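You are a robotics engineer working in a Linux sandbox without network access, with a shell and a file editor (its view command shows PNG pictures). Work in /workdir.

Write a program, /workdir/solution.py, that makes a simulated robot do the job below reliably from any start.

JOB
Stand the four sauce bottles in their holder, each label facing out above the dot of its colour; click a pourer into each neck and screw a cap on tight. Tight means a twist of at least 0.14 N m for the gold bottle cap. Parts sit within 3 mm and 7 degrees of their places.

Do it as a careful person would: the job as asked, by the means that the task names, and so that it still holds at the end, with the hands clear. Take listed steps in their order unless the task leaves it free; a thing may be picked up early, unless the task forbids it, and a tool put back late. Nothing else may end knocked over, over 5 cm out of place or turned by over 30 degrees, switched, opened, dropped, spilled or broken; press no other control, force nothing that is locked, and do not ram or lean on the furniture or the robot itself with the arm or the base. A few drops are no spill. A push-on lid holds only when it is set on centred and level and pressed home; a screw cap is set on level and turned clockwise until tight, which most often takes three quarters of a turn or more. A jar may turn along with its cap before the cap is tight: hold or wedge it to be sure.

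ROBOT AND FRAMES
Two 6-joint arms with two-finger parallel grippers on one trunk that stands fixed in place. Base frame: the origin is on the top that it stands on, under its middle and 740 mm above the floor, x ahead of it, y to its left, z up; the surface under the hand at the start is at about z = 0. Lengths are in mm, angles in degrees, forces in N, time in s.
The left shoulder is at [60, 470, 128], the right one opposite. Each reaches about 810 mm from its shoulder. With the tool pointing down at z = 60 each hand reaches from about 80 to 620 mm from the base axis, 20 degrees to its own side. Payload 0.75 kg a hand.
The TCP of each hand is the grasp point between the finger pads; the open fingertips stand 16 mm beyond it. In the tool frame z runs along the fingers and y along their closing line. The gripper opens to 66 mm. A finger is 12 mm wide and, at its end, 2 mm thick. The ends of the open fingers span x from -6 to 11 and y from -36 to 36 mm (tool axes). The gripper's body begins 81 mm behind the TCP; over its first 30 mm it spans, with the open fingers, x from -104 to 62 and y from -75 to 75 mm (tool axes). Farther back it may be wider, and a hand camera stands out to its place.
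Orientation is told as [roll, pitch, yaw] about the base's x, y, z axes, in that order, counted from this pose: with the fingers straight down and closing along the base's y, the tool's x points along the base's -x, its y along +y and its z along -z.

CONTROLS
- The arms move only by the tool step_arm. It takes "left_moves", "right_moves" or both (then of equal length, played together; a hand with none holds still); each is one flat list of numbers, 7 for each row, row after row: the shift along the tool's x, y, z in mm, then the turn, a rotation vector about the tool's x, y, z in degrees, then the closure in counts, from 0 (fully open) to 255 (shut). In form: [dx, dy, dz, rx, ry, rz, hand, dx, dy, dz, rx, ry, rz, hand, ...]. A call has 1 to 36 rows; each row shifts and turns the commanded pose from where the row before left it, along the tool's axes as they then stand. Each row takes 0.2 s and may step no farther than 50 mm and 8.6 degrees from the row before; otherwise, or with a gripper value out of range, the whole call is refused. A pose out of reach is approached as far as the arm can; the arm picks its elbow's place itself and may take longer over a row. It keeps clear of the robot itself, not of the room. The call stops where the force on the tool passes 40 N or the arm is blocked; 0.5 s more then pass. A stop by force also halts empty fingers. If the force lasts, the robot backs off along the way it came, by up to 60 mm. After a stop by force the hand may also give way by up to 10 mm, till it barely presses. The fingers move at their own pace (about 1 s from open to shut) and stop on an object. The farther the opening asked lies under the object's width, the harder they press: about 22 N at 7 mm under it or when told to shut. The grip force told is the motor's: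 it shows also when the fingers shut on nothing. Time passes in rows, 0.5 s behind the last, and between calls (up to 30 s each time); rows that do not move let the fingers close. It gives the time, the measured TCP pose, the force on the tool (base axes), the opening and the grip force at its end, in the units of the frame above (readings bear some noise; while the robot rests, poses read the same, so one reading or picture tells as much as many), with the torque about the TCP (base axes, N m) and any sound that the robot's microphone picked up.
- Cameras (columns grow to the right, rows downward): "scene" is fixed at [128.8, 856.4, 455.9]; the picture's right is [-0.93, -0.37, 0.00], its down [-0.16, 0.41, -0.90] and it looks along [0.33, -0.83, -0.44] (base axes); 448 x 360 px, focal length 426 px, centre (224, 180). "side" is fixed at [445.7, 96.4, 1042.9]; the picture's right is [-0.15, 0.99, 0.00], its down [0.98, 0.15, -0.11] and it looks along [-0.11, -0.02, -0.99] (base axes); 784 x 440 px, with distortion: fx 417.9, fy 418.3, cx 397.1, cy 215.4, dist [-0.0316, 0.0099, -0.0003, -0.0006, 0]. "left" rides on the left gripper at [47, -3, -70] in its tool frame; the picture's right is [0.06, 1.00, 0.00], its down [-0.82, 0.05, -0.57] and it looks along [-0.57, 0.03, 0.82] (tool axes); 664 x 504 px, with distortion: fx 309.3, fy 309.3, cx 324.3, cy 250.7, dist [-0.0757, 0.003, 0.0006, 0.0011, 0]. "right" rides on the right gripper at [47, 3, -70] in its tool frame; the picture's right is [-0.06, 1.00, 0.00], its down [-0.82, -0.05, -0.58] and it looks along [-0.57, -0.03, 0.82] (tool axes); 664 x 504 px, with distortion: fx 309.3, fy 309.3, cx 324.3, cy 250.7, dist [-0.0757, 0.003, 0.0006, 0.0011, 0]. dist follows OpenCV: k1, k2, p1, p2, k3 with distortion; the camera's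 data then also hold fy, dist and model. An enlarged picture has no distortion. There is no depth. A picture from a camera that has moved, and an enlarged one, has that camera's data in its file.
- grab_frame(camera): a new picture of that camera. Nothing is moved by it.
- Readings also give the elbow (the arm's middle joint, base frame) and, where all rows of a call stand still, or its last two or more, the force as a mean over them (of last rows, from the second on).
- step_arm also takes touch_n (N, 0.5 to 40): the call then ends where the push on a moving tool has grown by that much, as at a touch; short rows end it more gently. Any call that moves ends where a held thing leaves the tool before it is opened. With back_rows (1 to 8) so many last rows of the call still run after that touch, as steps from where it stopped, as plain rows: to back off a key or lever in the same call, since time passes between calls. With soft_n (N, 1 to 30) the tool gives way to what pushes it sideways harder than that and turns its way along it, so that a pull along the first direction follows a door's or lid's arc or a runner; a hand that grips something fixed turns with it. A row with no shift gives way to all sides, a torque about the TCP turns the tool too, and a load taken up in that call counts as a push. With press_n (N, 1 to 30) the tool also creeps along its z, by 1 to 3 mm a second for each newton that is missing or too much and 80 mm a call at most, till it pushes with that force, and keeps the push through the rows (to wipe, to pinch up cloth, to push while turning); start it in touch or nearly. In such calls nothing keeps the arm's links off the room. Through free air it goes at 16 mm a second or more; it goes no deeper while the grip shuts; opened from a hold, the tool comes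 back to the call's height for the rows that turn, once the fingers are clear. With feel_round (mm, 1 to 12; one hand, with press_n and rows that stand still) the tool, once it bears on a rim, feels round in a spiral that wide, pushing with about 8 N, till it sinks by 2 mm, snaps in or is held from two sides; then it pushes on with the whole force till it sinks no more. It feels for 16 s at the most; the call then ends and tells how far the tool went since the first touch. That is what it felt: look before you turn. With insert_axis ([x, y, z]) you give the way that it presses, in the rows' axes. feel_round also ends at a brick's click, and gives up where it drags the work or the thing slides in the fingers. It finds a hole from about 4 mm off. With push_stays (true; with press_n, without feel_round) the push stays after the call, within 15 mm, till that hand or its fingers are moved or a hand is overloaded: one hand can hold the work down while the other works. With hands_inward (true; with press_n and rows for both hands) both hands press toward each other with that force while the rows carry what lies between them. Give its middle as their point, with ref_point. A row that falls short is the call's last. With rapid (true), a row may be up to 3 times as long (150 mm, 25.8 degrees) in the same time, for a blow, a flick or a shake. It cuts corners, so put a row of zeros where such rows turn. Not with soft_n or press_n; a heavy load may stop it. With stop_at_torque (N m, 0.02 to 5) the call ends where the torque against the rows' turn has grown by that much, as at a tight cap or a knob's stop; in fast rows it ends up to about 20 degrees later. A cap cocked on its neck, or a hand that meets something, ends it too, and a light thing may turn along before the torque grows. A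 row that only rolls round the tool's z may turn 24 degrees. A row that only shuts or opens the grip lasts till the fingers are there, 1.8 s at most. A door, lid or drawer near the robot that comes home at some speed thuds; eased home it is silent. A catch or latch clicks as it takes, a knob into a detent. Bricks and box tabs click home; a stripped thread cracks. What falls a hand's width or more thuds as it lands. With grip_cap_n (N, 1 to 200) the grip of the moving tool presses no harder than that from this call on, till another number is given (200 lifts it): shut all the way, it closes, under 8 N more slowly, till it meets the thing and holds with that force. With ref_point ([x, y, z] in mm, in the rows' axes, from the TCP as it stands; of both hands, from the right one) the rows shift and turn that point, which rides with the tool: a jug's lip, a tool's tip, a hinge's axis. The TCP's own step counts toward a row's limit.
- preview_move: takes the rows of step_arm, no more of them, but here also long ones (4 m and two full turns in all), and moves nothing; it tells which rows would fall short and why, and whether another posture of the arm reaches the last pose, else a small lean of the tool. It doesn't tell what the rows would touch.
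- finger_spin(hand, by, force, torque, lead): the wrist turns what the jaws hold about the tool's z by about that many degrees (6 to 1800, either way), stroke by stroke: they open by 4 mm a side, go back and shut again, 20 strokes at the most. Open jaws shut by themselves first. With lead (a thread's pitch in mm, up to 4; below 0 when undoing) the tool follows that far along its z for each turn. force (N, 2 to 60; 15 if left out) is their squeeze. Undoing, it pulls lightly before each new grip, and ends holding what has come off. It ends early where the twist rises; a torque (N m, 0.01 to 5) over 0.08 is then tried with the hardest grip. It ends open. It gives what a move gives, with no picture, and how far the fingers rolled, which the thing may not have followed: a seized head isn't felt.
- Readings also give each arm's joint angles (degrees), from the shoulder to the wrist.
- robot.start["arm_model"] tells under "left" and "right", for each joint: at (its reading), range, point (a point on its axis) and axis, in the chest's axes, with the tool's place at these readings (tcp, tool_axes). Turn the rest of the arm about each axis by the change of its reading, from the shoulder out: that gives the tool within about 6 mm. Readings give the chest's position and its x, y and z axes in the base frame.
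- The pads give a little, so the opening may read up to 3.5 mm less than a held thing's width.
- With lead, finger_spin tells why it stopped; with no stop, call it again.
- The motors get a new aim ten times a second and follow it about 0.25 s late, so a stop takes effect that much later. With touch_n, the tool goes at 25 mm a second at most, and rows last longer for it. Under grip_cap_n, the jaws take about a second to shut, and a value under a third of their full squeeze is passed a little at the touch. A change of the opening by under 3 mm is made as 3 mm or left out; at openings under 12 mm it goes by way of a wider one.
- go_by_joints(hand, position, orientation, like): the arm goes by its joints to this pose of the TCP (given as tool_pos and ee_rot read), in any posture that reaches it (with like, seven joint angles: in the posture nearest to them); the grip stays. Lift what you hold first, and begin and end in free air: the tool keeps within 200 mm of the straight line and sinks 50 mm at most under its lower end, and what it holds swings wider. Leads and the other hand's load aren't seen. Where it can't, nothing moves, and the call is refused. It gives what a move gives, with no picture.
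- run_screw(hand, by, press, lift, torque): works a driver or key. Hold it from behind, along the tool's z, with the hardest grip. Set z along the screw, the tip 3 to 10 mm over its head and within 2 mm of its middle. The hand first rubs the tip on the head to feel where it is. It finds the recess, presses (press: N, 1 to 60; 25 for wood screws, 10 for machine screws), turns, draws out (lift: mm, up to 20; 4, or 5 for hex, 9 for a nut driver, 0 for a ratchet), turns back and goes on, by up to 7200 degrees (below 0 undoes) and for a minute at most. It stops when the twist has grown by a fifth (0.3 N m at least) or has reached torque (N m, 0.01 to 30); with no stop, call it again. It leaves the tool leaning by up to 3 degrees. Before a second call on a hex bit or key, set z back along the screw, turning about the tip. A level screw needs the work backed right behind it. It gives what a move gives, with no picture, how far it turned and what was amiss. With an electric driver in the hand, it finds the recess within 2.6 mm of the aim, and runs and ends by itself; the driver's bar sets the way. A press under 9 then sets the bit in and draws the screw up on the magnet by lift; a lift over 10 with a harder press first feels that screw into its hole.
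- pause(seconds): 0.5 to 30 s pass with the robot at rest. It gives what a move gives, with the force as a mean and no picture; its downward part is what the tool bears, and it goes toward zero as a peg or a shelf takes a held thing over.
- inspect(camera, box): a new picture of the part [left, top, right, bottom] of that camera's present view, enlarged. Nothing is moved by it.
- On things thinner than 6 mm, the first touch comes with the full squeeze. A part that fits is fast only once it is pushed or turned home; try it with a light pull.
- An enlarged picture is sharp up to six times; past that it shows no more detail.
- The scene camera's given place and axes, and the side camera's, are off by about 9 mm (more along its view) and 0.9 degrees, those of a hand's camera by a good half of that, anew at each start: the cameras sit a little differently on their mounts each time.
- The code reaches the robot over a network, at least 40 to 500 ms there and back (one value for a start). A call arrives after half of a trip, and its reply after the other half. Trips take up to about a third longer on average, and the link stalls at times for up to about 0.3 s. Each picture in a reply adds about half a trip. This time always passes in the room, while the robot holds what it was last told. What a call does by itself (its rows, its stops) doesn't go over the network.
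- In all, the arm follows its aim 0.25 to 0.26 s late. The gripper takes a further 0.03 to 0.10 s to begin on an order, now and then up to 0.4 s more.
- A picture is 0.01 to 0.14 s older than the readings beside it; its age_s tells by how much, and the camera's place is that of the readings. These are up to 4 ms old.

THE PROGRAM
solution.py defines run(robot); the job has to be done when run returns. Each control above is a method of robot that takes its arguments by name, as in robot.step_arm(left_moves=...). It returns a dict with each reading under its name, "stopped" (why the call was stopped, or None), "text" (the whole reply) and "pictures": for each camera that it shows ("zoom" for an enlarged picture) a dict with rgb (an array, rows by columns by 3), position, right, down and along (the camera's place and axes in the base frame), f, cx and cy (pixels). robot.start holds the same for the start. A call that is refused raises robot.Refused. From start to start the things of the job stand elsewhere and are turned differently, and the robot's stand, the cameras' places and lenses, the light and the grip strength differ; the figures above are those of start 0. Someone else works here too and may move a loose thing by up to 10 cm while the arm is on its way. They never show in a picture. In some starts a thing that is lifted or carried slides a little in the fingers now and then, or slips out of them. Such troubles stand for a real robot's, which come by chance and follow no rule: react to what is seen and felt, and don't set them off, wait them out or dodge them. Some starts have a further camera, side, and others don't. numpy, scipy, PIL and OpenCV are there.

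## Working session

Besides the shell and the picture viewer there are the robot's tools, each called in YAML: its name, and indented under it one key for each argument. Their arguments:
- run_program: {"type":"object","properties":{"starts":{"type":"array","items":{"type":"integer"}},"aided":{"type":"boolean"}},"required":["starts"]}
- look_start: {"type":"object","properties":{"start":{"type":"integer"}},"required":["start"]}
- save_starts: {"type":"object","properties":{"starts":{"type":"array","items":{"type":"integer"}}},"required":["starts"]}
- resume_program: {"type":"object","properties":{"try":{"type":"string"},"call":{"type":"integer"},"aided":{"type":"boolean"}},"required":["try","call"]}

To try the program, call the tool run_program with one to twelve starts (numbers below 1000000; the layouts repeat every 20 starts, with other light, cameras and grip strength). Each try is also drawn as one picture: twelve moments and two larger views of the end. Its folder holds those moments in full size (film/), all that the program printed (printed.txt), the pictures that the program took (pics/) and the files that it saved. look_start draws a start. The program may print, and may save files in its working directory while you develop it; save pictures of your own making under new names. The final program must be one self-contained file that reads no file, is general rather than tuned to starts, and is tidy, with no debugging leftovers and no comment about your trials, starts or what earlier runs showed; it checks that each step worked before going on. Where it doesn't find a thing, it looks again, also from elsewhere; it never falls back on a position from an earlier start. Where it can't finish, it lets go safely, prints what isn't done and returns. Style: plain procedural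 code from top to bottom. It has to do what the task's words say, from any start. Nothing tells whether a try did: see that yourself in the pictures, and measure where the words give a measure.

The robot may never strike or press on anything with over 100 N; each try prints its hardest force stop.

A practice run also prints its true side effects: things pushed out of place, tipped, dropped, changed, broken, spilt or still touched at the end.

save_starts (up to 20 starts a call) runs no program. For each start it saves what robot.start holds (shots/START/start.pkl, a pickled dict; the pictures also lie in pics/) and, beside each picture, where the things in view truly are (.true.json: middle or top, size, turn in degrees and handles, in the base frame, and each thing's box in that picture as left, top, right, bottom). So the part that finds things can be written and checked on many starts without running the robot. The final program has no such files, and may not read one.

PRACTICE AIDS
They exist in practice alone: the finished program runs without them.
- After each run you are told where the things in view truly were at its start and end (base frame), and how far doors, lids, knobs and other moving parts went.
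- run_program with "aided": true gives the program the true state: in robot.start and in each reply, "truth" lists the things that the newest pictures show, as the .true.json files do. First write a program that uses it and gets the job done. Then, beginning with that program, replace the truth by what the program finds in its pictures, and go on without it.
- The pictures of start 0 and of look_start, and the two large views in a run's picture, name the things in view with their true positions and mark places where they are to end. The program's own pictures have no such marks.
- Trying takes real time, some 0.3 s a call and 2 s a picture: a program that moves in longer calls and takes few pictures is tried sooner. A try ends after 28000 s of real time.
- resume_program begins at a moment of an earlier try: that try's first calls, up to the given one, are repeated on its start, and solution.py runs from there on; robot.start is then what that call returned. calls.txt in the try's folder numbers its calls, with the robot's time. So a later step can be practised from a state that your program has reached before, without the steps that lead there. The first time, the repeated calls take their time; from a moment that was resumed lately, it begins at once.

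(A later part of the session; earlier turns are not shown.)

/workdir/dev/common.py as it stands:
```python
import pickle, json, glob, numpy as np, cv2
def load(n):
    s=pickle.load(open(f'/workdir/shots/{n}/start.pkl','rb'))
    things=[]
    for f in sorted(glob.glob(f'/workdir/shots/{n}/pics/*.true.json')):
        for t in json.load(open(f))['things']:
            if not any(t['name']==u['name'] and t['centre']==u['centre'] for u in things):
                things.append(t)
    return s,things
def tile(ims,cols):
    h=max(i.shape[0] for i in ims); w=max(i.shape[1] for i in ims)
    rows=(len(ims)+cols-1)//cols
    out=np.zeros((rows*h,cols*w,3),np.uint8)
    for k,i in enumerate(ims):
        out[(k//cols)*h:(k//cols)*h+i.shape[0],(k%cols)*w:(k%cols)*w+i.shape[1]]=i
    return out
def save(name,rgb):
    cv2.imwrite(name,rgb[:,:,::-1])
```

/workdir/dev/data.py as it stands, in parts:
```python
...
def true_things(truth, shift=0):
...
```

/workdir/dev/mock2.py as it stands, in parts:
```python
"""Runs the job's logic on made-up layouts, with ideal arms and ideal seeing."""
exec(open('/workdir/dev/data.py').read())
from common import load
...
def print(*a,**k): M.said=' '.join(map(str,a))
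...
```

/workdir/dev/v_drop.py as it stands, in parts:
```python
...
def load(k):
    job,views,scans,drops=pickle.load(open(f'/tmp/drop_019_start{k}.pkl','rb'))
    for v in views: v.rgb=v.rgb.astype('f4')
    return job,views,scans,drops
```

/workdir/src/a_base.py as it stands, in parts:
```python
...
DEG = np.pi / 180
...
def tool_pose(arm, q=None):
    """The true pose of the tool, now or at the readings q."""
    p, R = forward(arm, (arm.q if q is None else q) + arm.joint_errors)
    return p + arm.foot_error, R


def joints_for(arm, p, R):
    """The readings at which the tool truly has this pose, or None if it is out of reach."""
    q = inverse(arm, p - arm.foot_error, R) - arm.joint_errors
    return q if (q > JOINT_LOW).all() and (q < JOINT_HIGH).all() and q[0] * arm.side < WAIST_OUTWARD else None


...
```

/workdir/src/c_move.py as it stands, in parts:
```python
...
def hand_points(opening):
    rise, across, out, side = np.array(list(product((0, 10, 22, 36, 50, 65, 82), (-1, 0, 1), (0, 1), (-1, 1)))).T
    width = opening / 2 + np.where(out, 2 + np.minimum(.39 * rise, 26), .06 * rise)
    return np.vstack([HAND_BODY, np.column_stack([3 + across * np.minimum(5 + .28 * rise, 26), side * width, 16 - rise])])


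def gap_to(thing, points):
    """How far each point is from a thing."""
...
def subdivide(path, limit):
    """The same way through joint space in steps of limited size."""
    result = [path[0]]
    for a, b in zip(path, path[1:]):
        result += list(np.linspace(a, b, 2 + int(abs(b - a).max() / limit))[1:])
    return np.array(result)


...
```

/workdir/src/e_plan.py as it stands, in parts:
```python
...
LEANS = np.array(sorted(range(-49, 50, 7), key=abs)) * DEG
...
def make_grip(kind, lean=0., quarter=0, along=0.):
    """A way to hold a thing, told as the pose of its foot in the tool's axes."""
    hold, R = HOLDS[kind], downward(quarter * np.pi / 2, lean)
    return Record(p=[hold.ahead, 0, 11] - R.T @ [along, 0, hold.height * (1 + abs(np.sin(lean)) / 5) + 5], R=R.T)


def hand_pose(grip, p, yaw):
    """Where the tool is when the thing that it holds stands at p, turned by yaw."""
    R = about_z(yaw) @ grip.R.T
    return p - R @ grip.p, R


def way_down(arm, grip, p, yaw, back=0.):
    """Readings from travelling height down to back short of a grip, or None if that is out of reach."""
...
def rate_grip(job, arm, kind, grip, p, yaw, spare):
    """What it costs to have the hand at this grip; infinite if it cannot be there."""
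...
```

View /workdir/view/a.png

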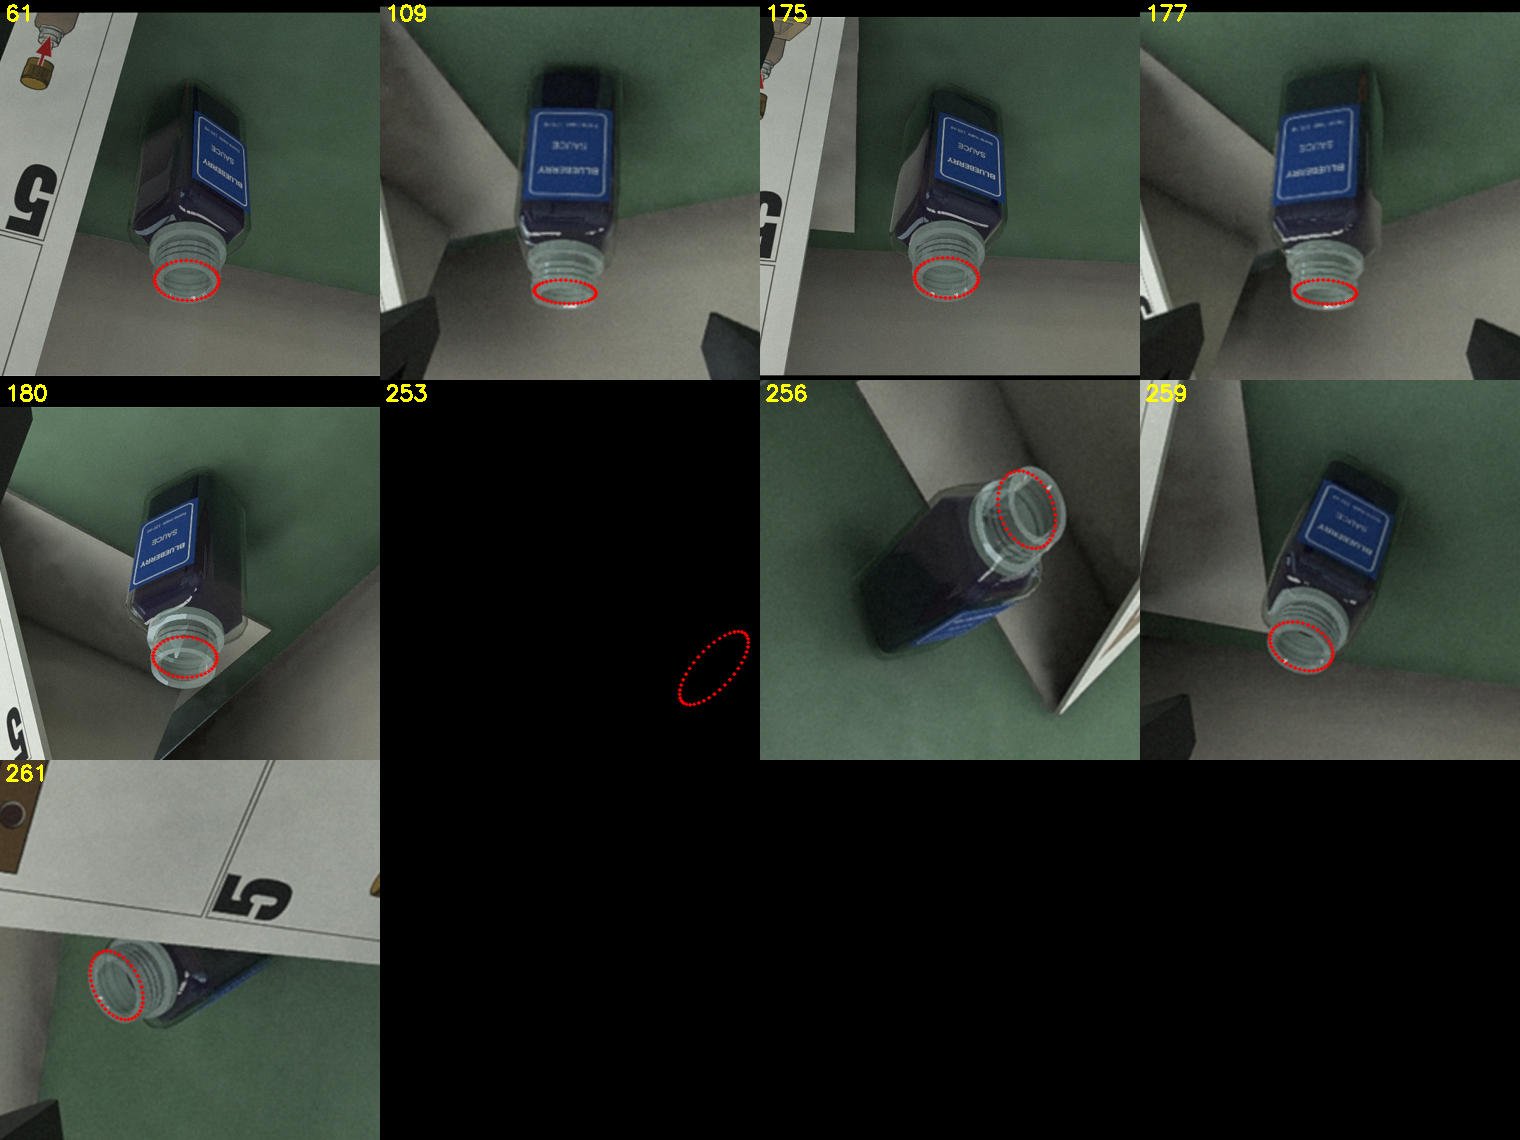

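```bash
cd /workdir; cat src/c_move.py
```

```text
# ---------------------------------------------------------------- room

# Each kind is a stack of upright boxes: half length, half width, corner radius, top.
SHAPES = {'holder': [(155, 37, 0, 32)], 'filled holder': [(155, 37, 0, 32)],
          'bottle': [(21.5, 21.5, 3, 86), (16, 16, 16, 104)],
          'cap': [(16.5, 16.5, 16.5, 32)], 'pourer': [(13, 13, 13, 12), (7, 7, 7, 23)],
          'fallen bottle': [(52, 21.5, 3, 43)], 'fallen cap': [(16.5, 16.5, 3, 33)], 'fallen pourer': [(13, 13, 8, 26)],
          'post': [(50, 50, 50, 900)], 'shoulder': [(75, 75, 75, 200)], 'wall': [(200, 1000, 0, 900)]}
LEAFLET_HALF, LEAFLET_TOP, LEAFLET_LEAN = 210., 265., 160.
HAND_BOXES = [((-22, 25), (-75, 75), (-104, -76)), ((25, 64), (-12, 12), (-94, -66)),
              ((-122, -20), (-25, 25), (-142, -94)), ((-40, 35), (-28, 28), (-235, -104))]
HAND_BODY = np.array([point for box in HAND_BOXES for point in
                      product(*(np.linspace(low, high, 2 + int((high - low) / 26)) for low, high in box))])
HAND_FLANKS = HAND_BODY[abs(HAND_BODY[:, 1]) > 30]
TRAVEL_HEIGHT = 165.


def make_thing(kind, p, yaw=0.):
    return Record(kind=kind, p=np.array(p, float), yaw=yaw, round=kind in ('cap', 'pourer'), faces=np.zeros(4), tint=None)


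def hand_points(opening):
    rise, across, out, side = np.array(list(product((0, 10, 22, 36, 50, 65, 82), (-1, 0, 1), (0, 1), (-1, 1)))).T
    width = opening / 2 + np.where(out, 2 + np.minimum(.39 * rise, 26), .06 * rise)
    return np.vstack([HAND_BODY, np.column_stack([3 + across * np.minimum(5 + .28 * rise, 26), side * width, 16 - rise])])


def gap_to(thing, points):
    """How far each point is from a thing."""
    x, y, z = ((points - thing.p) @ about_z(thing.yaw)).T
    if thing.kind == 'leaflet':
        face = (z * LEAFLET_LEAN - x * LEAFLET_TOP) / np.hypot(LEAFLET_LEAN, LEAFLET_TOP)
        return np.max([abs(y) - LEAFLET_HALF, face, z - LEAFLET_TOP], 0) - 6
    gaps = []
    for half_x, half_y, radius, top in SHAPES[thing.kind]:
        dx, dy = abs(x) - half_x + radius, abs(y) - half_y + radius
        side = np.hypot(np.maximum(dx, 0), np.maximum(dy, 0)) + np.minimum(np.maximum(dx, dy), 0) - radius
        gaps.append(np.hypot(np.maximum(side, 0), np.maximum(z - top, 0)) + np.minimum(np.maximum(side, z - top), 0))
    return np.min(gaps, 0)


def room_for(points, things):
    return min(gap_to(thing, points).min() for thing in things)


def load_points(arm):
    """Points round the foot of what the hand holds, in the tool's axes."""
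    if arm.load is None:
        return np.zeros((0, 3))
    half_x, half_y = SHAPES[arm.load.kind][0][:2]
    return arm.grip.p + np.array(list(product((-half_x, 0, half_x), (-half_y, 0, half_y), (0,)))) @ arm.grip.R.T


def room_along(job, arm, path, opening, spare=()):
    """The least gap between the hand with its load and anything not spared, over a list of readings."""
    shape = np.vstack([hand_points(opening), load_points(arm)])
    points = np.vstack([p + shape @ R.T for p, R in (tool_pose(arm, q) for q in path)])
    others = [thing for thing in job.things if not any(thing is other for other in (arm.load, *spare))]
    return room_for(points, others)


# ---------------------------------------------------------------- moving

# How far each joint's command stays ahead of its reading after a move down or up its range,
# and how that grows with each metre that the wrist is out from the shoulder.
LAG = np.array([[-.12, -.3, -.75, -.2, -.17, -.2], [.12, .55, .05, .2, .17, .2]]) * DEG
LAG_BY_REACH = np.array([[0, -4.4, 0, 0, 0, 0], [0, -1.7, 0, 0, 0, 0]]) * DEG
LAG_RANGE = np.array([.1, .9, .5, .1, .2, .1]) * DEG
FAST, SLOW = 40., 10.


def closure(opening):
    return float(np.clip(255 * (1 - opening / 66), 0, 255))


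def step(arm, rows, **options):
    moves = [float(value) for row in rows for value in (*row, closure(arm.opening))]
    reply = take_readings(arm, arm.robot.step_arm(**{arm.name + '_moves': moves}, **options))
    if reply['stopped'] or 'press_n' in options or any('out of reach' in key for key in reply):
        arm.command = None
    return reply


def set_opening(arm, opening):
    arm.opening = opening
    return step(arm, np.zeros((2, 6)))


def subdivide(path, limit):
    """The same way through joint space in steps of limited size."""
    result = [path[0]]
    for a, b in zip(path, path[1:]):
        result += list(np.linspace(a, b, 2 + int(abs(b - a).max() / limit))[1:])
    return np.array(result)


def rows_through(arm, commands, speed):
    """Rows that lead through these joint commands, starting and ending gently."""
    commands = subdivide(commands, 2 * DEG)

    def rows_between(angles):
        poses = [forward(arm, q) for q in angles]
        return np.array([[*R.T @ (p2 - p), *turn_vector(R.T @ R2) / DEG] for (p, R), (p2, R2) in zip(poses, poses[1:])])

    fine = rows_between(commands)
    cost = np.maximum(np.linalg.norm(fine[:, :3], axis=1) / speed, np.linalg.norm(fine[:, 3:], axis=1) / min(8, speed / 2))
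    cost = np.r_[0, np.cumsum(cost + 1e-6)]
    shares = np.r_[.5, np.ones(int(np.ceil(max(cost[-1] - 1, 0)))), .5]
    marks = np.r_[0, np.cumsum(shares)] * cost[-1] / shares.sum()
    return rows_between(np.column_stack([np.interp(marks, cost, joint) for joint in commands.T]))


def lags(arm, q):
    reach = UPPER_ARM[0] * np.cos(q[1]) + UPPER_ARM[2] * np.sin(q[1]) + FOREARM * np.sin(q[1] + q[2])
    return LAG + LAG_BY_REACH * reach / 1000 + arm.extra_lag


def play(arm, commands, speed):
    """Send a list of joint commands that begins with the present one."""
    rows = np.vstack([rows_through(arm, commands, speed), np.zeros((1 + (speed < FAST), 6))])
    arm.command = None if arm.command is None else commands[-1]
    for first in range(0, len(rows), 36):
        reply = step(arm, rows[first:first + 36])
        if reply['stopped']:
            raise Trouble(f'the {arm.name} arm was stopped: {reply["stopped"]}')


def present_command(arm):
    return arm.q + lags(arm, arm.q).mean(0) if arm.command is None else arm.command


def follow(arm, path, speed=FAST, free=True):
    """Lead the arm through a list of readings, each joint's command running ahead by its lag.

    A move in free air also tells how large the lags really are.
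    """
    commands, last, run = [present_command(arm)], arm.q, np.zeros(6)
    for q in path:
        move = np.where(abs(q - last) > .02 * DEG, q - last, 0)
        commands.append(q + np.where(move == 0, commands[-1] - last, np.choose(move > 0, lags(arm, q))))
        commands[-1][2] = max(commands[-1][2], STRAIGHT + 16.5 * DEG)
        last, run = q, np.where(run * move < 0, 0, run) + move
    play(arm, commands, speed)
    if free and speed < FAST and arm.command is not None and last[2] > 42 * DEG:
        driven = np.array([run < -DEG, run > DEG])
        arm.extra_lag = np.clip(arm.extra_lag + .5 * driven * (last - arm.q), -LAG_RANGE, LAG_RANGE)


def find_command(arm):
    """After a stop or a press the arm's aim is unknown; a move by joints in free air sets it anew."""
    if arm.command is None:
        command = np.clip(present_command(arm), JOINT_LOW - DEG, JOINT_HIGH + DEG)
        p, R = forward(arm, command)
        angles = Rotation.from_matrix(R @ READ_AXES).as_euler('xyz', degrees=True)
        like = np.insert(command * [-arm.side, 1, 1, -arm.side, 1, -arm.side] / DEG, 2, 0)
        with suppress(arm.robot.Refused):
            take_readings(arm, arm.robot.go_by_joints(hand=arm.name, position=p.tolist(), orientation=angles.tolist(),
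                                                      like=like.tolist()))
            arm.command = command


def joints_leaning(arm, p, R, most):
    """Readings for a pose, leaning the fingers outward by up to most where it is too far."""
    axis = np.cross(unit((p - arm.shoulder) * [1, 1, 0]), UP)
    for lean in np.arange(0, most + 1e-6, DEG):
        q = joints_for(arm, p, turn(axis * lean) @ R)
        if q is not None:
            return q
    return None


def straight(arm, start, end, R, most=0.):
    """Readings along a straight line, or None if part of it is out of reach."""
    path = [joints_leaning(arm, p, R, most) for p in np.linspace(start, end, 2 + int(np.linalg.norm(end - start) / 15))]
    return None if any(q is None for q in path) else path


def rise(arm):
    """Go straight up till the fingers and their load clear everything on the table."""
    p, R = tool_pose(arm)
    lowest = (p + np.vstack([hand_points(66), load_points(arm)]) @ R.T)[:, 2].min()
    if lowest < TRAVEL_HEIGHT - 15:
        axis, path = np.cross(unit((p - arm.shoulder) * [1, 1, 0]), UP), []
        for height in np.linspace(0, TRAVEL_HEIGHT - lowest, 2 + int((TRAVEL_HEIGHT - lowest) / 15))[1:]:
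            for lean in np.arange(30) * DEG:
                q = inverse(arm, p + UP * height - arm.foot_error, turn(axis * lean) @ R) - arm.joint_errors
                if q[2] > min(JOINT_LOW[2], arm.q[2]):
                    break
            path.append(q)
        follow(arm, path, FAST / 2)
    find_command(arm)


def travel(job, arm, path):
    """Go high up to the start of a list of readings, past the leaflet if need be, and then along it."""
    if path is None:
        raise Trouble(f'a place is out of the {arm.name} arm\'s reach')
    rise(arm)

    def drawn_in(q):
        return np.r_[q[0], -8 * DEG, 82 * DEG, 0, 100 * DEG, q[5]]

    here, there = arm.q, path[0]
    ways = [[there], [drawn_in((here + there) / 2), there], [drawn_in(here), drawn_in(there), there]]
    rooms = [min(room_along(job, arm, subdivide([here] + way, 4 * DEG), 66), 20) for way in ways]
    way = ways[int(np.argmax(np.array(rooms) - [0, 2, 4]))]
    follow(arm, list(subdivide([here] + way, 10 * DEG)[1:]) + list(path[1:]))


def park(job, arm):
    goal = joints_for(arm, arm.shoulder + [270, 10 * arm.side, 172], downward(np.pi))
    if abs(goal - arm.q)[:3].max() > 8 * DEG:
        travel(job, arm, [goal])


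def move_to(arm, p, R, speed=SLOW, free=True):
    path = straight(arm, tool_pose(arm)[0], p, R, 28 * DEG)
    if path is None:
        raise Trouble(f'a place is out of the {arm.name} arm\'s reach')
    follow(arm, path[1:], speed, free)


def trim(arm, point, target, sideways, upward):
    """Bring a point that rides with the tool to a target, within these tolerances.

    The shoulder sticks too much for small turns, so the lighter joints make them.
    """
    def place(q):
        p, R = tool_pose(arm, q)
        return p + R @ point

    for _ in range(5):
        miss = target - place(arm.q)
        if np.hypot(*miss[:2]) < sideways and abs(miss[2]) < upward or np.linalg.norm(miss) > 14:
            break
        slopes = np.array([place(arm.q + change) - place(arm.q) for change in np.eye(6) * 1e-3]).T * 1e3
        used = [0 if abs(miss @ unit(slopes[:, 0])) > 2.5 else 3, 4] + [2] * int(abs(miss[2]) > upward)
        turns, command = np.zeros(6), present_command(arm)
        turns[used] = np.linalg.solve(slopes[:len(used), used], miss[:len(used)])
        way = np.sign(turns) * (abs(turns) * np.linalg.norm(slopes, axis=0) > .6 * sideways)
        lead = way * (arm.q + np.choose(way > 0, lags(arm, arm.q)) - command)
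        play(arm, [command, command + way * (abs(turns) + np.clip(lead, 0, DEG))], SLOW)
    return target - place(arm.q)


# ---------------------------------------------------------------- looking

ALL_ROUND = np.arange(0, 360, 15) * DEG
ROUND_FROM_FRONT = ALL_ROUND[np.argsort(abs(ALL_ROUND - np.pi))]
CLEAR_RAY = np.array([-np.sin(11 * DEG), 0, np.cos(11 * DEG)])


def snap(arm):
    return make_view(arm, arm.robot.grab_frame(camera=arm.name)['pictures'][arm.name])


def hide_fingers(view, opening=66.):
    """A copy of the view with the fingers blanked out."""
    p, R = tool_pose(view.arm, view.q)
    fingers, rgb = hand_points(opening)[len(HAND_BODY):], view.rgb.copy()
    fingers = fingers[(p + fingers @ R.T - view.p) @ view.R[:, 2] > 8]
    for side in (-1, 1):
        pixels = project(view, p + fingers[fingers[:, 1] * side > 0] @ R.T)
        corners = np.vstack([pixels + rim for rim in product((-5, 5), repeat=2)]).astype('i4')
        cv2.fillConvexPoly(rgb, cv2.convexHull(corners), (np.nan,) * 3)
    return Record(**{**vars(view), 'rgb': rgb})


def snap_enlarged(arm, target, radius):
    """An enlarged picture of what lies within radius of a point."""
    given = arm.robot.start['pictures'][arm.name]
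    whole = Record(arm=arm, q=arm.q, f=given['f'], centre=np.array([given['cx'], given['cy']]), dist=np.zeros(5))
    place_view(whole)
    size = np.array(given['rgb'].shape[1::-1])
    half = size / size[1] * np.clip(1.2 * radius * whole.f / ((target - whole.p) @ whole.R[:, 2]), 42, size[1] / 2)
    middle = np.clip(project(whole, target), half, size - half)
    reply = arm.robot.inspect(camera=arm.name, box=[int(edge) for edge in np.r_[middle - half, middle + half]])
    return hide_fingers(make_view(arm, reply['pictures']['zoom']))


def make_way(job, arm):
    """Park the other arm."""
    park(job, job.arms[arm is job.arms[0]])


def in_sight(job, eye, points, spare):
    """Whether nothing on the table stands between an eye and these points."""
    rays = (points + (eye - points) * np.linspace(0, 1, 50)[:, None, None] ** 2).reshape(-1, 3)
    return room_for(rays, [thing for thing in job.things if thing is not spare]) > 1


def look_sideways(job, target, radius, worth):
    """Take an enlarged picture of a place from the side, from wherever worth(eye) is greatest."""
    options = []
    for arm, yaw, distance in product(job.arms, ALL_ROUND, (150, 220, 320, 440)):
        eye = np.r_[(target + heading(yaw) * distance)[:2], TRAVEL_HEIGHT + 100]
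        q = joints_for(arm, eye - downward(yaw) @ arm.mount[0], downward(yaw))
        if q is not None and apart(eye, arm.shoulder) > 170:
            options.append((worth(eye), abs(q - arm.q)[[0, 1, 5]] @ [.06, .03, .02], arm, q))
    for value, _, arm, q in sorted(options, key=lambda option: option[1] - option[0]):
        if value > 0 and room_along(job, arm, [q], 66) > 25:
            make_way(job, arm)
            arm.opening = 66.
            travel(job, arm, [q])
            return snap_enlarged(arm, target, radius)
    return None


def viewpoint(job, arm, target, eye, yaws):
    """Readings that put the camera at eye with the target clear of the fingers, for the first yaw that works."""
    for yaw in yaws:
        R = swing(downward(yaw) @ CLEAR_RAY, unit(target - eye)) @ downward(yaw)
        q = joints_for(arm, eye - R @ arm.mount[0], R)
        if q is not None and q[4] > 35 * DEG and room_along(job, arm, [q], 66) > 25:
            return q
    return None


def look_down(job, arm, target, distance, yaws, aside=0., slant=0., radius=None):
    """Take a picture of a place from above, or from nearer the shoulder where that is out of reach.

    With a radius, the picture is enlarged.
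    """
    toward = unit((arm.shoulder - target) * [1, 1, 0])
    inward = heading(-arm.side * JOINT_HIGH[0] + arm.side * np.pi / 2)
    for slope, shift in sorted(product(np.arange(slant, 1.7, .1), np.arange(0, 1, .2)), key=sum):
        eye = target + distance * unit(UP + toward * slope + np.cross(UP, toward) * aside + inward * shift)
        eye = target + (eye - target) * max(1, (TRAVEL_HEIGHT + 90 - target[2]) / (eye - target)[2])
        q = viewpoint(job, arm, target, eye, yaws)
        if q is not None:
            make_way(job, arm)
            arm.opening = 66.
            travel(job, arm, [q])
            return snap_enlarged(arm, target, radius) if radius else snap(arm)
    return None


def scan(job, aside=0.):
    """Pictures of the whole table, taken with both hands."""
    places = ((130, 330), (130, 80), (340, 80), (560, 80), (560, 380), (340, 380))
    views = [look_down(job, arm, np.array([x, y * arm.side, 0.]), 400, [np.pi + aside], aside, .35 * (x > 500))
             for arm in job.arms for x, y in places]
    return [view for view in views if view]


def survey(job):
    """Look the table over and calibrate both arms on the holder; gives the pictures."""
    for arm in job.arms:
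        find_command(arm)
    views = scan(job)
    fits = [fit for view in views for fit in spot_holder([view])]
    if not fits:
        raise Trouble('the holder was not found')
    rough = max(fits, key=lambda fit: fit.count)
    place, across = np.median([fit.p for fit in fits], 0) * [1, 1, 0], bearing(rough.R[:, 1])
    for arm in job.arms[::-1]:
        own = across + np.pi * (heading(across) @ (place - arm.shoulder) > 0)
        for distance, aside, slant, twist in ((270, -.45, 0, 0), (260, 0, .6, 0), (270, .45, 0, 0), (270, 0, 0, np.pi)):
            view = look_down(job, arm, place, distance, own + twist + np.array([0, .4, -.4, .8, -.8]), aside, slant)
            if view:
                views.append(view)
                fits += spot_holder([view])
    fingers = [spot_fingers(arm, [view for view in views if view.arm is arm]) for arm in job.arms]
    place, yaw = adjust_arms(job.arms, fits, fingers)
    for view in views:
        place_view(view)
    job.holder = make_thing('holder', place, yaw)
    job.things.append(job.holder)
    return views
```

```bash
cd /workdir; sed -n 150,295p src/b_pic.py
```

```text
            weighted = slope.T * 4 / (1 + (6 * miss / width) ** 2)
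            x = x - np.linalg.solve(weighted @ slope + prior, weighted @ miss + prior @ x)
    close = abs(misses(x)) < .35 * widths[-1]
    return Record(p=p + R @ x[:3], R=R @ turn(x[3:]), view=view, count=close.sum(), share=close.sum() / len(seen),
                  points=points[close], pixels=pixels[close], normal=normal[close])


HOLDER_HALF = np.array([155., 37.])
HOLDER_TOP = 32.
POCKETS = (-111., -37., 37., 111.)
POCKET_HALF = 22.3
POCKET_FLOOR = 10.


def sides(half_x, half_y, x=0.):
    """The sides of a rectangle, counterclockwise: start, end and outward direction."""
    corners = np.array([[x - half_x, -half_y, 0], [x + half_x, -half_y, 0], [x + half_x, half_y, 0], [x - half_x, half_y, 0]])
    return [(a, b, np.cross(unit(b - a), UP)) for a, b in zip(corners, np.roll(corners, -1, 0))]


def holder_outline(eye):
    rim, crease, parts = (redder, is_wood, is_table), (brighter, is_wood, is_wood), []
    for a, b, out in sides(*HOLDER_HALF):
        count, facing = int(np.linalg.norm(b - a) / 5), (eye - a) @ out / eye[2]
        parts.append(line(a + UP * HOLDER_TOP * (facing < 0), b + UP * HOLDER_TOP * (facing < 0), count, rim))
        if facing > .15:
            parts.append(line(a + UP * HOLDER_TOP, b + UP * HOLDER_TOP, count, crease))
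    for x in POCKETS:
        for a, b, out in sides(POCKET_HALF, POCKET_HALF, x):
            facing = (a - eye) @ out / eye[2]
            if .18 < facing < 1.5:
                parts.append(line(b + UP * 30, a + UP * 30, 8, crease))
                points, tangents, _ = line(a + UP * POCKET_FLOOR, b + UP * POCKET_FLOOR, 8, crease)
                mouth = points + (eye - points) * 22 / eye[2]
                open_to_view = abs((mouth - (a + b) / 2) @ tangents[0]) < POCKET_HALF - 3
                parts.append((points[open_to_view], tangents[open_to_view], crease))
    return parts


def finger_outline(eye):
    """The edges of the open fingertips in the tool's axes."""
    look, parts = (darker, is_dark, is_anything), []
    for s in (-1, 1):
        near, far, outer = np.array([8., 33.2 * s, 16]), np.array([-1.7, 33.2 * s, 16]), np.array([8., 35.1 * s, 16])
        rise_far, rise_outer = np.array([-.29, .06 * s, -1]), np.array([.27, .2 * s, -1])
        for a, b in ((outer + 16 * rise_outer, outer + 3 * rise_outer), (near + [-1.5, 0, 0], far + [1.5, 0, 0]),
                     (far + 4 * rise_far, far + 30 * rise_far)):
            parts.append(line(*(a, b)[::s], 9, look))
    return parts


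# ---------------------------------------------------------------- maps of the table

CELL = 3.
GRID = np.concatenate(np.meshgrid(np.arange(-30, 790, CELL), np.arange(-640, 640, CELL), [0.], indexing='ij'), -1)


def from_above(view, height, grid=GRID):
    """The view laid onto the level plane at this height, one pixel to a cell of the grid."""
    return sample(view.rgb, project(view, grid + UP * height))


def stencil(size, cell, yaw=0.):
    """The coordinates of the cells round a middle one, along turned axes."""
    x, y = (np.indices((2 * size + 1,) * 2) - size) * cell
    return x * np.cos(yaw) + y * np.sin(yaw), y * np.cos(yaw) - x * np.sin(yaw)


def stands_out(plan, inner, outer):
    """For each cell, the plan's mean under one stencil less its mean under the rest of another."""
    kernel = inner / inner.sum() - (outer & ~inner) / max((outer & ~inner).sum(), 1)
    return cv2.filter2D(plan.astype('f4'), -1, kernel.astype('f4'), borderType=cv2.BORDER_CONSTANT)


def votes(views, height, test, grid=GRID):
    """For each cell at this height, the share of the views in which it passes a colour test."""
    plans = np.array([from_above(view, height, grid) for view in views])
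    return test(plans).sum(0) / np.maximum(np.isfinite(plans[..., 1]).sum(0), 1)


def spot_holder(views, doubt=1., least=90):
    """Seek a wooden bar with table all round; gives its fit in each view that shows at least so many edge points.

    doubt scales how far the views may err in height and tilt.
    """
    grid, best = GRID[::2, ::2], (.8 if len(views) == 1 else .5, None, None)
    wood = votes(views, HOLDER_TOP - 8, is_wood, grid) - votes(views, HOLDER_TOP - 8, is_table, grid)
    for yaw in np.arange(0, 180, 5) * DEG:
        x, y = stencil(32, 2 * CELL, yaw)
        score = stands_out(wood, *((abs(x) < HOLDER_HALF[0] + rim) & (abs(y) < HOLDER_HALF[1] + rim) for rim in (0, 24)))
        if score.max() > best[0]:
            best = score.max(), grid.reshape(-1, 3)[score.argmax()], yaw
    if best[1] is None:
        return []
    spread = [30, 30, 20 * doubt, .1 * doubt, .1 * doubt, .1]
    fits = [fit_outline(view, holder_outline, best[1], about_z(best[2]), spread, (12, 8, 6, 4, 3, 2, 2)) for view in views]
    return [fit for fit in fits if fit and fit.count > least and fit.share > least / 260]


# ---------------------------------------------------------------- calibration

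def spot_fingers(arm, views):
    """The fingertips' edges in a blend of views, where they alone never show the table's green."""
    blend, green = Record(**vars(views[0])), np.exp(arm.table) * [-.5, 1, -.5]
    shade = np.percentile([np.clip(view.rgb @ green / green.sum(), 0, 1.2) for view in views], 70, axis=0)
    blend.rgb = np.dstack([shade] * 3).astype('f4')
    blend.p, blend.R = arm.given_mount
    points, tangents = (np.vstack(items) for items in list(zip(*finger_outline(None)))[:2])
    inward = unit(np.cross(unit(blend.p - points), tangents))
    shifts = np.array(list(product(np.arange(-21, 22, 1.5), np.arange(-15, 16, 1.5), np.arange(-18, 19, 3.))))
    inside, outside = (sample(blend.rgb, project(blend, shifts[:, None] + points + inward * s)) for s in (1.2, -1.2))
    shift = shifts[np.nansum((outside - inside)[..., 1], 1).argmax()]
    fit = fit_outline(blend, finger_outline, shift, np.eye(3), [5, 5, 8, .01, .01, .01], (8, 6, 4, 3, 2))
    return fit if fit and fit.share > .7 else None


def adjust_arms(arms, fits, fingers):
    """Find the joint and camera errors that bring all fits of the holder into one pose.

    Gives the holder's place and yaw.
    """
    yaw = bearing(max(fits, key=lambda fit: fit.count).R[:, 0])
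    place = np.median([fit.p for fit in fits], 0)
    flips = [about_z(np.pi * (fit.R[:, 0] @ heading(yaw) < 0)) for fit in fits]
    spread = np.r_[np.array([1.5, .6, .6, 4, 3, 4, .5, .5, .5]) * DEG, 7, 7, 7, 4, 4, 3]

    def misses(x):
        for arm, own in zip(arms, x[3:].reshape(2, -1) * spread):
            arm.joint_errors, arm.foot_error = own[:6], own[12:]
            arm.mount = arm.given_mount[0] + own[9:12], turn(own[6:9]) @ arm.given_mount[1]
        at, axes, result = np.r_[place[:2] + x[:2] * 50, 0], about_z(yaw + x[2] * .1), []
        for fit, flip in zip(fits, flips):
            place_view(fit.view)
            result.append(((project(fit.view, at + fit.points[::3] @ (axes @ flip).T) - fit.pixels[::3]) * fit.normal[::3]).sum(1))
        for arm, fit in zip(arms, fingers):
            if fit:
                fit.view.p, fit.view.R = arm.mount
                result.append(((project(fit.view, fit.points) - fit.pixels) * fit.normal).sum(1))
        return result

    x = np.zeros(3 + 2 * len(spread))
    for loss in ('soft_l1', 'cauchy'):
        x = least_squares(lambda x: np.concatenate(misses(x) + [x * .7]), x, loss=loss, f_scale=1.5, max_nfev=25).x
    misses(x)
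    return np.r_[place[:2] + x[:2] * 50, 0], yaw + x[2] * .1
```

```bash
cd /workdir; cat > /tmp/r220.py <<'E'
exec(open('/workdir/dev/data.py').read())
import pickle
job=pickle.load(open('/workdir/runs/034_start220/ck_146.pkl','rb'))
C=pickle.load(open('/workdir/runs/034_start220/calls.pkl','rb'))
L=[t for c in C for t in true_things(c[3].get('truth'),job.shift) if t.kind=='leaflet']
print('leaflet true',L[0].p,L[0].yaw/DEG,L[0].raw)
for t in job.things:
    if t.kind in('leaflet','wall'): print(t.kind,t.p,t.yaw/DEG)
b=[t for t in job.things if t.kind=='bottle' and t.p[0]>600][0]
print(b.p,b.yaw/DEG)
arm=job.arms[0]; print(arm.joint_errors/DEG,arm.foot_error)
for p,yaw in ((np.array([663,256.,0]),-114*DEG),(b.p,b.yaw)):
  for lean in LEANS:
    for quarter in range(4):
        grip=make_grip('bottle',lean,quarter); at,R=hand_pose(grip,p,yaw); q=joints_for(arm,at,R)
        if q is None: continue
        w=way_down(arm,grip,p,yaw),way_down(arm,grip,p,yaw,110)
        if w[0] is None or w[1] is None: print(round(lean/DEG),quarter,'noway'); continue
        ap=subdivide([w[1][-1],q],3*DEG)
        out=[]
        for path,op in ((w[0],57),(ap,57),(w[1],66)):
            shape=hand_points(op); pts=np.vstack([pp+shape@RR.T for pp,RR in (tool_pose(arm,qq) for qq in path)])
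            g=sorted((gap_to(t,pts).min(),t.kind) for t in job.things if t is not b)[0]; out.append('%s %.0f'%(g[1],g[0]))
        print(round(lean/DEG),quarter,out,'cost %.1f'%rate_grip(job,arm,'bottle',grip,p,yaw,[b]))
  print()
E
python3 /tmp/r220.py
```

```text
leaflet true [549.14   0.06   0.  ] -3.000000000000004 {'name': 'bottling leaflet', 'centre': [650.0, -5.0, 133.0], 'size': [420.0, 193.0, 265.0], 'yaw': -93.0, 'tilt': 0, 'foot_top_z': [0.0, 265.0]}
leaflet [549.  -1.   0.] -3.0
wall [974.   0.   0.] 0.0
wall [  0. 918.   0.] 90.0
wall [   0. -827.    0.] -90.0
[668.84 252.18   0.  ] 247.49999999999997
[-0.05 -0.23 -0.29  0.51  2.43  0.54] [ 0.2  -1.46 -1.56]
21 3 ['leaflet -6', 'leaflet -6', 'leaflet 27'] cost inf
28 3 ['leaflet -3', 'leaflet -3', 'leaflet 34'] cost inf
35 3 ['leaflet 1', 'leaflet 1', 'leaflet 40'] cost 51.2
-42 1 ['leaflet 6', 'leaflet 6', 'leaflet 45'] cost inf
42 3 ['leaflet 6', 'leaflet 6', 'leaflet 45'] cost 16.0

21 3 ['leaflet -10', 'leaflet -10', 'leaflet 21'] cost inf
28 3 ['leaflet -7', 'leaflet -7', 'leaflet 29'] cost inf
35 3 ['leaflet -4', 'leaflet -4', 'leaflet 35'] cost inf
42 3 ['leaflet 0', 'leaflet 0', 'leaflet 40'] cost inf
```

```bash
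cd /workdir; cat /tmp/dbg.py; cat /tmp/show.py; for s in 221 225 231; do echo "--- $s"; grep -B6 -A4 TROUBLE runs/034_start$s/say.txt | cut -c1-200 | head -48; done
```

```text
__name__='x'
exec(open('/workdir/dev/mock2.py').read())
import builtins
seed=int(sys.argv[1])
_p=persist
class Trouble(Exception):
    def __init__(s,*a): super().__init__(*a); builtins.print([(f.name,f.lineno) for f in traceback.extract_stack()[-6:-1]])
def persist(job,action,*a):
    ok=_p(job,action,*a)
    if not ok:
        for arm in job.arms: arm.robot=None
        pickle.dump(job,open(f'/tmp/job_{seed}.pkl','wb')); builtins.print(job.troubles,M.log,action.__name__); sys.exit()
    return ok
one(seed)
__name__='x'
exec(open('/workdir/dev/mock2.py').read())
def draw(things,title):
    im=np.full((420,640,3),255,'u1')
    def px(p): return (int(320-p[1]/2),int(400-p[0]/2))
    for t in things:
        if t.kind=='wall': continue
        if t.kind=='leaflet': pts=t.p+np.array([[0,-210,0],[0,210,0],[190,210,0],[190,-210,0]])@about_z(t.yaw).T
        elif t.kind in('post','shoulder') or t.round: pts=t.p+SHAPES[t.kind][0][0]*np.array([heading(a) for a in ALL_ROUND])
        else: hx,hy=SHAPES[t.kind][0][:2]; pts=t.p+np.array([[-hx,-hy,0],[hx,-hy,0],[hx,hy,0],[-hx,hy,0]])@about_z(t.yaw).T
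        cv2.polylines(im,[np.array([px(p) for p in pts])],True,{'cap':(0,160,200),'pourer':(255,0,0),'bottle':(0,0,255)}.get(t.kind,(0,0,0)),1)
    for s in(-1,1): cv2.circle(im,px((60,470*s)),275,(200,200,200),1)
    cv2.putText(im,title,(5,15),0,.5,(0,0,0),1); return im
ims=[]
for seed in eval(sys.argv[1]):
    T=layout(seed); ims.append(draw(T,str(seed)))
    if len(sys.argv)>2: sys.stdout.write(str(seed)+' '+' '.join('%s(%.0f,%.0f)'%(t.kind[0],*t.p[:2]) for t in T[3:] if t.kind!='wall')+'\n')
cv2.imwrite('/workdir/view/a.png',tile(ims,min(3,len(ims))))
--- 221
82   let go at [372.12  72.53  -0.06] [9.10 -11.20 -2.70]
86   locate holder [371.9   72.65   0.  ] [241 0.87] err [ 0.6 -0.4  0. ] tilt 0 dyaw 0
86 == done [0 0 0 0] clock 156.20
90 label [306.43 452.35   0.  ] [ 0.6 -0.6 -0.6 -0.6] [1.34 0.17] err [-1.9 -0.7  0. ] tilt 0 dyaw -1
92 label [426.31 348.37   0.  ] [ 0.45 -0.6   0.    0.  ] [-0.2   0.65] err [-1.  -0.7  0. ] tilt 0 dyaw -2
95 label [ 399.4  -306.76    0.  ] [ 0.58  0.    0.   -0.6 ] [ 0.41 -1.5 ] err [1.1 3.2 0. ] tilt 0 dyaw 0
99 TROUBLE a bottle is not where it was 0.11 [6 0.07]
99 == done [0 0 0 0] clock 180.10
147 stock h(372,73) l(558,119) w(986,0) w(0,918) w(0,-830) b(398,-309) b(307,453) b(427,349) p(279,391) p(294,69) p(185,161) c(438,-168) b(340,-133) c(195,-234) c(200,-130) p(207,102)
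151 TROUBLE a bottle is not where it was 0.07 [8 0.09]
151 == done [0 0 0 0] clock 251.10
199 stock h(372,73) l(558,119) w(986,0) w(0,918) w(0,-830) b(308,453) b(398,-309) b(428,349) p(280,390) p(294,69) p(185,160) c(438,-169) b(339,-133) c(195,-234) c(199,-130) p(207,102)
203 TROUBLE a bottle is not where it was 0.14 [10 0.11]
203 == done [0 0 0 0] clock 322.00
236 EXAMINE bottle [210.  44.   0.] -> [bottle [210.7  47.2  -0. ] 0 yaw 4] 0.89 err [ 0.4 -0.9 -0. ] tilt 0 dyaw 87
243 EXAMINE cap [ 345. -130.    0.] -> [cap [ 344.39 -132.92   -0.  ] 0 yaw 0] 0.98 err [-0.9 -0.  -0. ] tilt 0
243 stock h(372,73) l(558,119) w(986,0) w(0,918) w(0,-830) b(308,454) b(398,-310) b(427,349) p(280,391) p(185,161) p(294,69) c(438,-168) c(195,-234) c(199,-130) p(207,102) b(211,47) c(344,-133)
--- 225
77   let go at [338.93  30.99   9.95] None
81   locate bottle [338.03  31.3    9.93] 1.00 err [-0.3 -0.4 -0.1] tilt 0 dyaw 0
83 label [338.01  31.22   9.93] [0.77 0.   0.   0.  ] [-0.27  0.74] err [-0.3 -0.5 -0.1] tilt 0 dyaw 0
83 == done [0 0 0 1] clock 170.80
83 PICK bottle left [117.97 262.87  -0.  ] lean 0 cost 8
85   locate bottle [115.52 262.39  -0.  ] 0.94 err [-0.8 -1.3 -0. ] tilt 0 dyaw 0
85 TROUBLE there is no room for the hand at a bottle 1.00 [56 1.00]
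85 == done [0 0 0 1] clock 173.80
85 PICK bottle left [423.64  39.45  -0.  ] lean 0 cost 4
87   locate bottle [423.46  40.56  -0.  ] 0.99 err [ 0.2 -0.1 -0. ] tilt 0 dyaw 0
89   locate bottle [423.44  41.01   0.68] 0.99 err [0.1 0.3 0.7] tilt 0 dyaw -0
90   trim [-0.79  0.44 -0.99] 0
91   closed 42.70 30.40
92   step {} roll -23 foot [425.03  39.82  69.78] tq -0.03 w 0.00 stopped in row 8 (left hand): the held thing left the tool; the commanded pose is now the measured one
92 TROUBLE the left arm was stopped: stopped in row 8 (left hand): the held thing left the tool; the commanded pose is now the measured one 0.99 [85 0.96]
92 == done [0 0 0 1] clock 186.80
92   let go at [425.03  39.82  69.78] [-16.30 19.80 -7.40]
128 EXAMINE bottle [429.  56.   0.] -> [bottle [430.56  55.79   0.  ] 0 yaw 60] 1.00 err [0.3 0.1 0. ] tilt 0 dyaw 30
128 stock h(340,142) l(525,116) w(932,0) w(0,918) w(0,-830) b(339,31) b(116,263) b(350,-154) p(266,319) p(249,187) p(149,177) p(424,167) c(483,-174) c(271,-177) c(372,-320) c(241,-19) b(431,56)
--- 231
195   locate bottle [241.48  48.99   0.  ] 0.97 err [2.5 0.1 0. ] tilt 0 dyaw -0
197   locate bottle [240.96  48.97   1.63] 0.95 err [2.  0.1 1.6] tilt 0 dyaw 0
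200   trim [0.67 0.79 0.84] 2
201   closed 42.60 32.50
204   in hand [-12.54  -0.39  63.31] lean 9.6 0.61 w 42.60 at [ 161.47 -126.64  147.37] err [-14.5   1.5   1.4] tilt 2 dyaw 0
204   locate holder [296.71 -72.56  -0.64] [64 0.25] err [-0.2  1.6 -0.6] tilt 0 dyaw -0
204 TROUBLE a place is out of the right arm's reach 0.61 [64 0.25]
204 == done [1 1 1 0] clock 387.20
204 SET DOWN [240.  50.   0.]
207   in hand [ 0.52 -0.69 65.17] lean 8.7 0.90 w 42.50 at [229.33  46.54  35.8 ] err [-4.6 -2.3  4.8] tilt 9 dyaw 0
209   let go at [240.98  50.56   1.82] [7.90 19.20 0.90]
--
281 SET DOWN [240.  50.   0.]
284   in hand [ 2.62  0.03 31.05] lean 0.4 0.99 w 12.10 at [240.24  51.34  38.92] err [ 1.3  1.5 -0.1] tilt 0
286   let go at [240.79  52.15   0.36] [2.00 -2.50 4.40]
289 == done [2 1 1 1] clock 579.50
289 PICK pourer right [240.79  52.15   0.  ] lean 0 cost 3
292   locate pourer [241.79  52.7    0.  ] 1.00 err [2.8 1.8 0. ] tilt 0
294 TROUBLE a pourer is not where it was None None
294 == done [2 1 1 1] clock 591.50
328 EXAMINE pourer [336.  59.   0.] -> [pourer [334.18  59.66  -0.  ] 0 yaw 0] 0.93 err [ 1.2 -0.2 -0. ] tilt 0
328 stock h(297,-74) l(504,-61) w(935,0) w(0,873) w(0,-920) b(334,-81) b(261,-68) b(188,-55) b(405,-97) p(406,-97) p(170,336) c(267,-305) c(252,-240) c(146,-254) p(619,243) c(329,-174) p(334,60)
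328 PICK pourer left [334.18  59.66  -0.  ] lean 0 cost 2
```

```bash
cd /workdir; cat dev/mock2.py; grep -E "^116" /tmp/m0.txt
```

```text
"""Runs the job's logic on made-up layouts, with ideal arms and ideal seeing."""
exec(open('/workdir/dev/data.py').read())
from common import load
import time,traceback,collections
cv2.setNumThreads(1)
LAY=pickle.load(open('/tmp/layouts.pkl','rb'))
POOL=collections.defaultdict(list)
for T in LAY:
    for k,name,p,yaw in T: POOL[name].append((k,p,yaw))
def rim(t):
    hx,hy=SHAPES[t.kind][0][:2]; a=np.linspace(-1,1,21)
    if t.round: return t.p+5*UP+hx*np.array([heading(x*np.pi) for x in a])
    return t.p+np.array([[x*hx,y*hy,5] for x in a for y in(-1,1)]+[[x*hx,y*hy,5] for y in a for x in(-1,1)])@about_z(t.yaw).T
def layout(seed):
    rng=np.random.default_rng(seed)
    things=[make_thing('post',(0,0,0)),make_thing('shoulder',(60,470,0)),make_thing('shoulder',(60,-470,0))]
    k,p,yaw=POOL['bottling leaflet'][rng.integers(18)]; things.append(make_thing(k,p+np.r_[rng.normal(0,15),rng.normal(0,40),0],yaw))
    things+=[make_thing('wall',(things[-1].p[0]+440,0,0)),make_thing('wall',(0,900,0),np.pi/2),make_thing('wall',(0,-900,0),-np.pi/2)]
    for name in ['oak bottle holder']+[n+' sauce bottle' for n in ('chocolate','raspberry','lemon','blueberry')]+['white pourer']*4+['gold bottle cap']*4:
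        while 1:
            k,p,yaw=POOL[name][rng.integers(len(POOL[name]))]
            t=make_thing(k,p*[1,1,0]+np.r_[rng.normal(0,35,2),0],rng.uniform(-np.pi,np.pi) if k!='holder' or rng.random()<.5 else yaw+rng.normal(0,.05)); t.name=name
            if t.p[0]>80 and apart(t.p,(0,0))<720 and min(apart(t.p,(60,470)),apart(t.p,(60,-470)))<665 and all(gap_to(o,rim(t)).min()>{'leaflet':10,'post':15 if k=='holder' else 55,'shoulder':50}.get(o.kind,22) for o in things): break
        things.append(t)
    return things
M=Record()
def step(arm,rows,**k):
    p,R=tool_pose(arm)
    for r in rows: p=p+R@np.array(r[:3],float); R=R@turn(np.array(r[3:6])*DEG)
    q=inverse(arm,p,R); q[5]=arm.q[5]+sum(r[5] for r in rows)*DEG; arm.q=q
    arm.width=arm.opening or 42
    return {'stopped':None,'heard':'snap'}
def follow(arm,path,speed=0,free=True):
    job=M.job; path=subdivide([arm.q]+list(path),3*DEG)
    if speed in (0,FAST) and len(path)>8:
        keep=job.things
        job.things=[t for t in keep if not(t is job.handled)and not (on_holder(job,t) and job.handled is job.holder)]
        r=room_along(job,arm,path,arm.opening or 30)
        job.things=keep
        if r<M.room[0]: M.room=(round(r),[f.name for f in traceback.extract_stack()[-5:-1]])
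    arm.q=path[-1]
def find_command(arm): pass
def trim(*a): return np.zeros(3)
def snap(arm):
    p,R=tool_pose(arm); return Record(arm=arm,q=arm.q,p=p+R@arm.mount[0],R=R@arm.mount[1])
def snap_enlarged(arm,*a): return snap(arm)
def hide_fingers(v,*a): return v
def locate(job,view,thing,*a): pass
def locate_neighbours(*a): pass
def holds(arm): return True
def measure_load(*a): return True
def seek_part(view,kind,p,*a): return Record(p=p,score=1)
def shows(*a): return True
def sauce_tint(view,p): return SAUCE_TINTS['crlb'.index(min((t for t in M.job.things if t.kind=='bottle'),key=lambda t:apart(t.p,p)).name[0])]
def weigh_faces(job,view,b):
    for k,(mid,out) in enumerate(bottle_faces(b)):
        if sharpness(job,view.p,mid,out,b)>.2: b.faces[k]+=.6 if k==0 else -.6
def twist(arm): arm.q[5]=152*DEG; return M.slot.turns>2
def screw_tight(job,arm,slot):
    slot.turns=3; leave_cap(job,arm,slot,1)
def look_over(job): M.log.append('LOOK')
def get_bearings(job):
    M.job=job; job.things=M.things; job.holder=h=[t for t in job.things if t.kind=='holder'][0]
    job.slots=[Record(x=x,colour=k,parts={},done=[]) for k,x in enumerate(POCKETS)]
    M.h0=h.p.copy(),h.yaw
_sd,_mh,_per=set_down,move_holder,persist
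def set_down(job,arm,*a): M.log.append(arm.load.kind[0]); _sd(job,arm,*a)
def move_holder(job,way,st): M.log.append('H(%.0f,%.0f)'%(apart(st[-1].p,job.holder.p),(st[-1].yaw-job.holder.yaw)/DEG)); _mh(job,way,st)
def print(*a,**k): M.said=' '.join(map(str,a))
START=load(0)[0]; PATIENCE=2
def one(seed):
    M.things=layout(seed); M.log=[]; M.room=(99,''); t0=time.time()
    run(Record(start=START,Refused=KeyError)); job=M.job
    return '%d %s %s %s %s %.0fs\n'%(seed,M.said[:4],' '.join(M.log),dict(collections.Counter(job.troubles)) or '',M.room if M.room[0]<3 else '',time.time()-t0)
if __name__=='__main__':
    for seed in eval(sys.argv[1]): sys.stdout.write(one(seed)); sys.stdout.flush()
116 Not  b p p p LOOK {'no way was found to fetch a cap': 2}  53s
```

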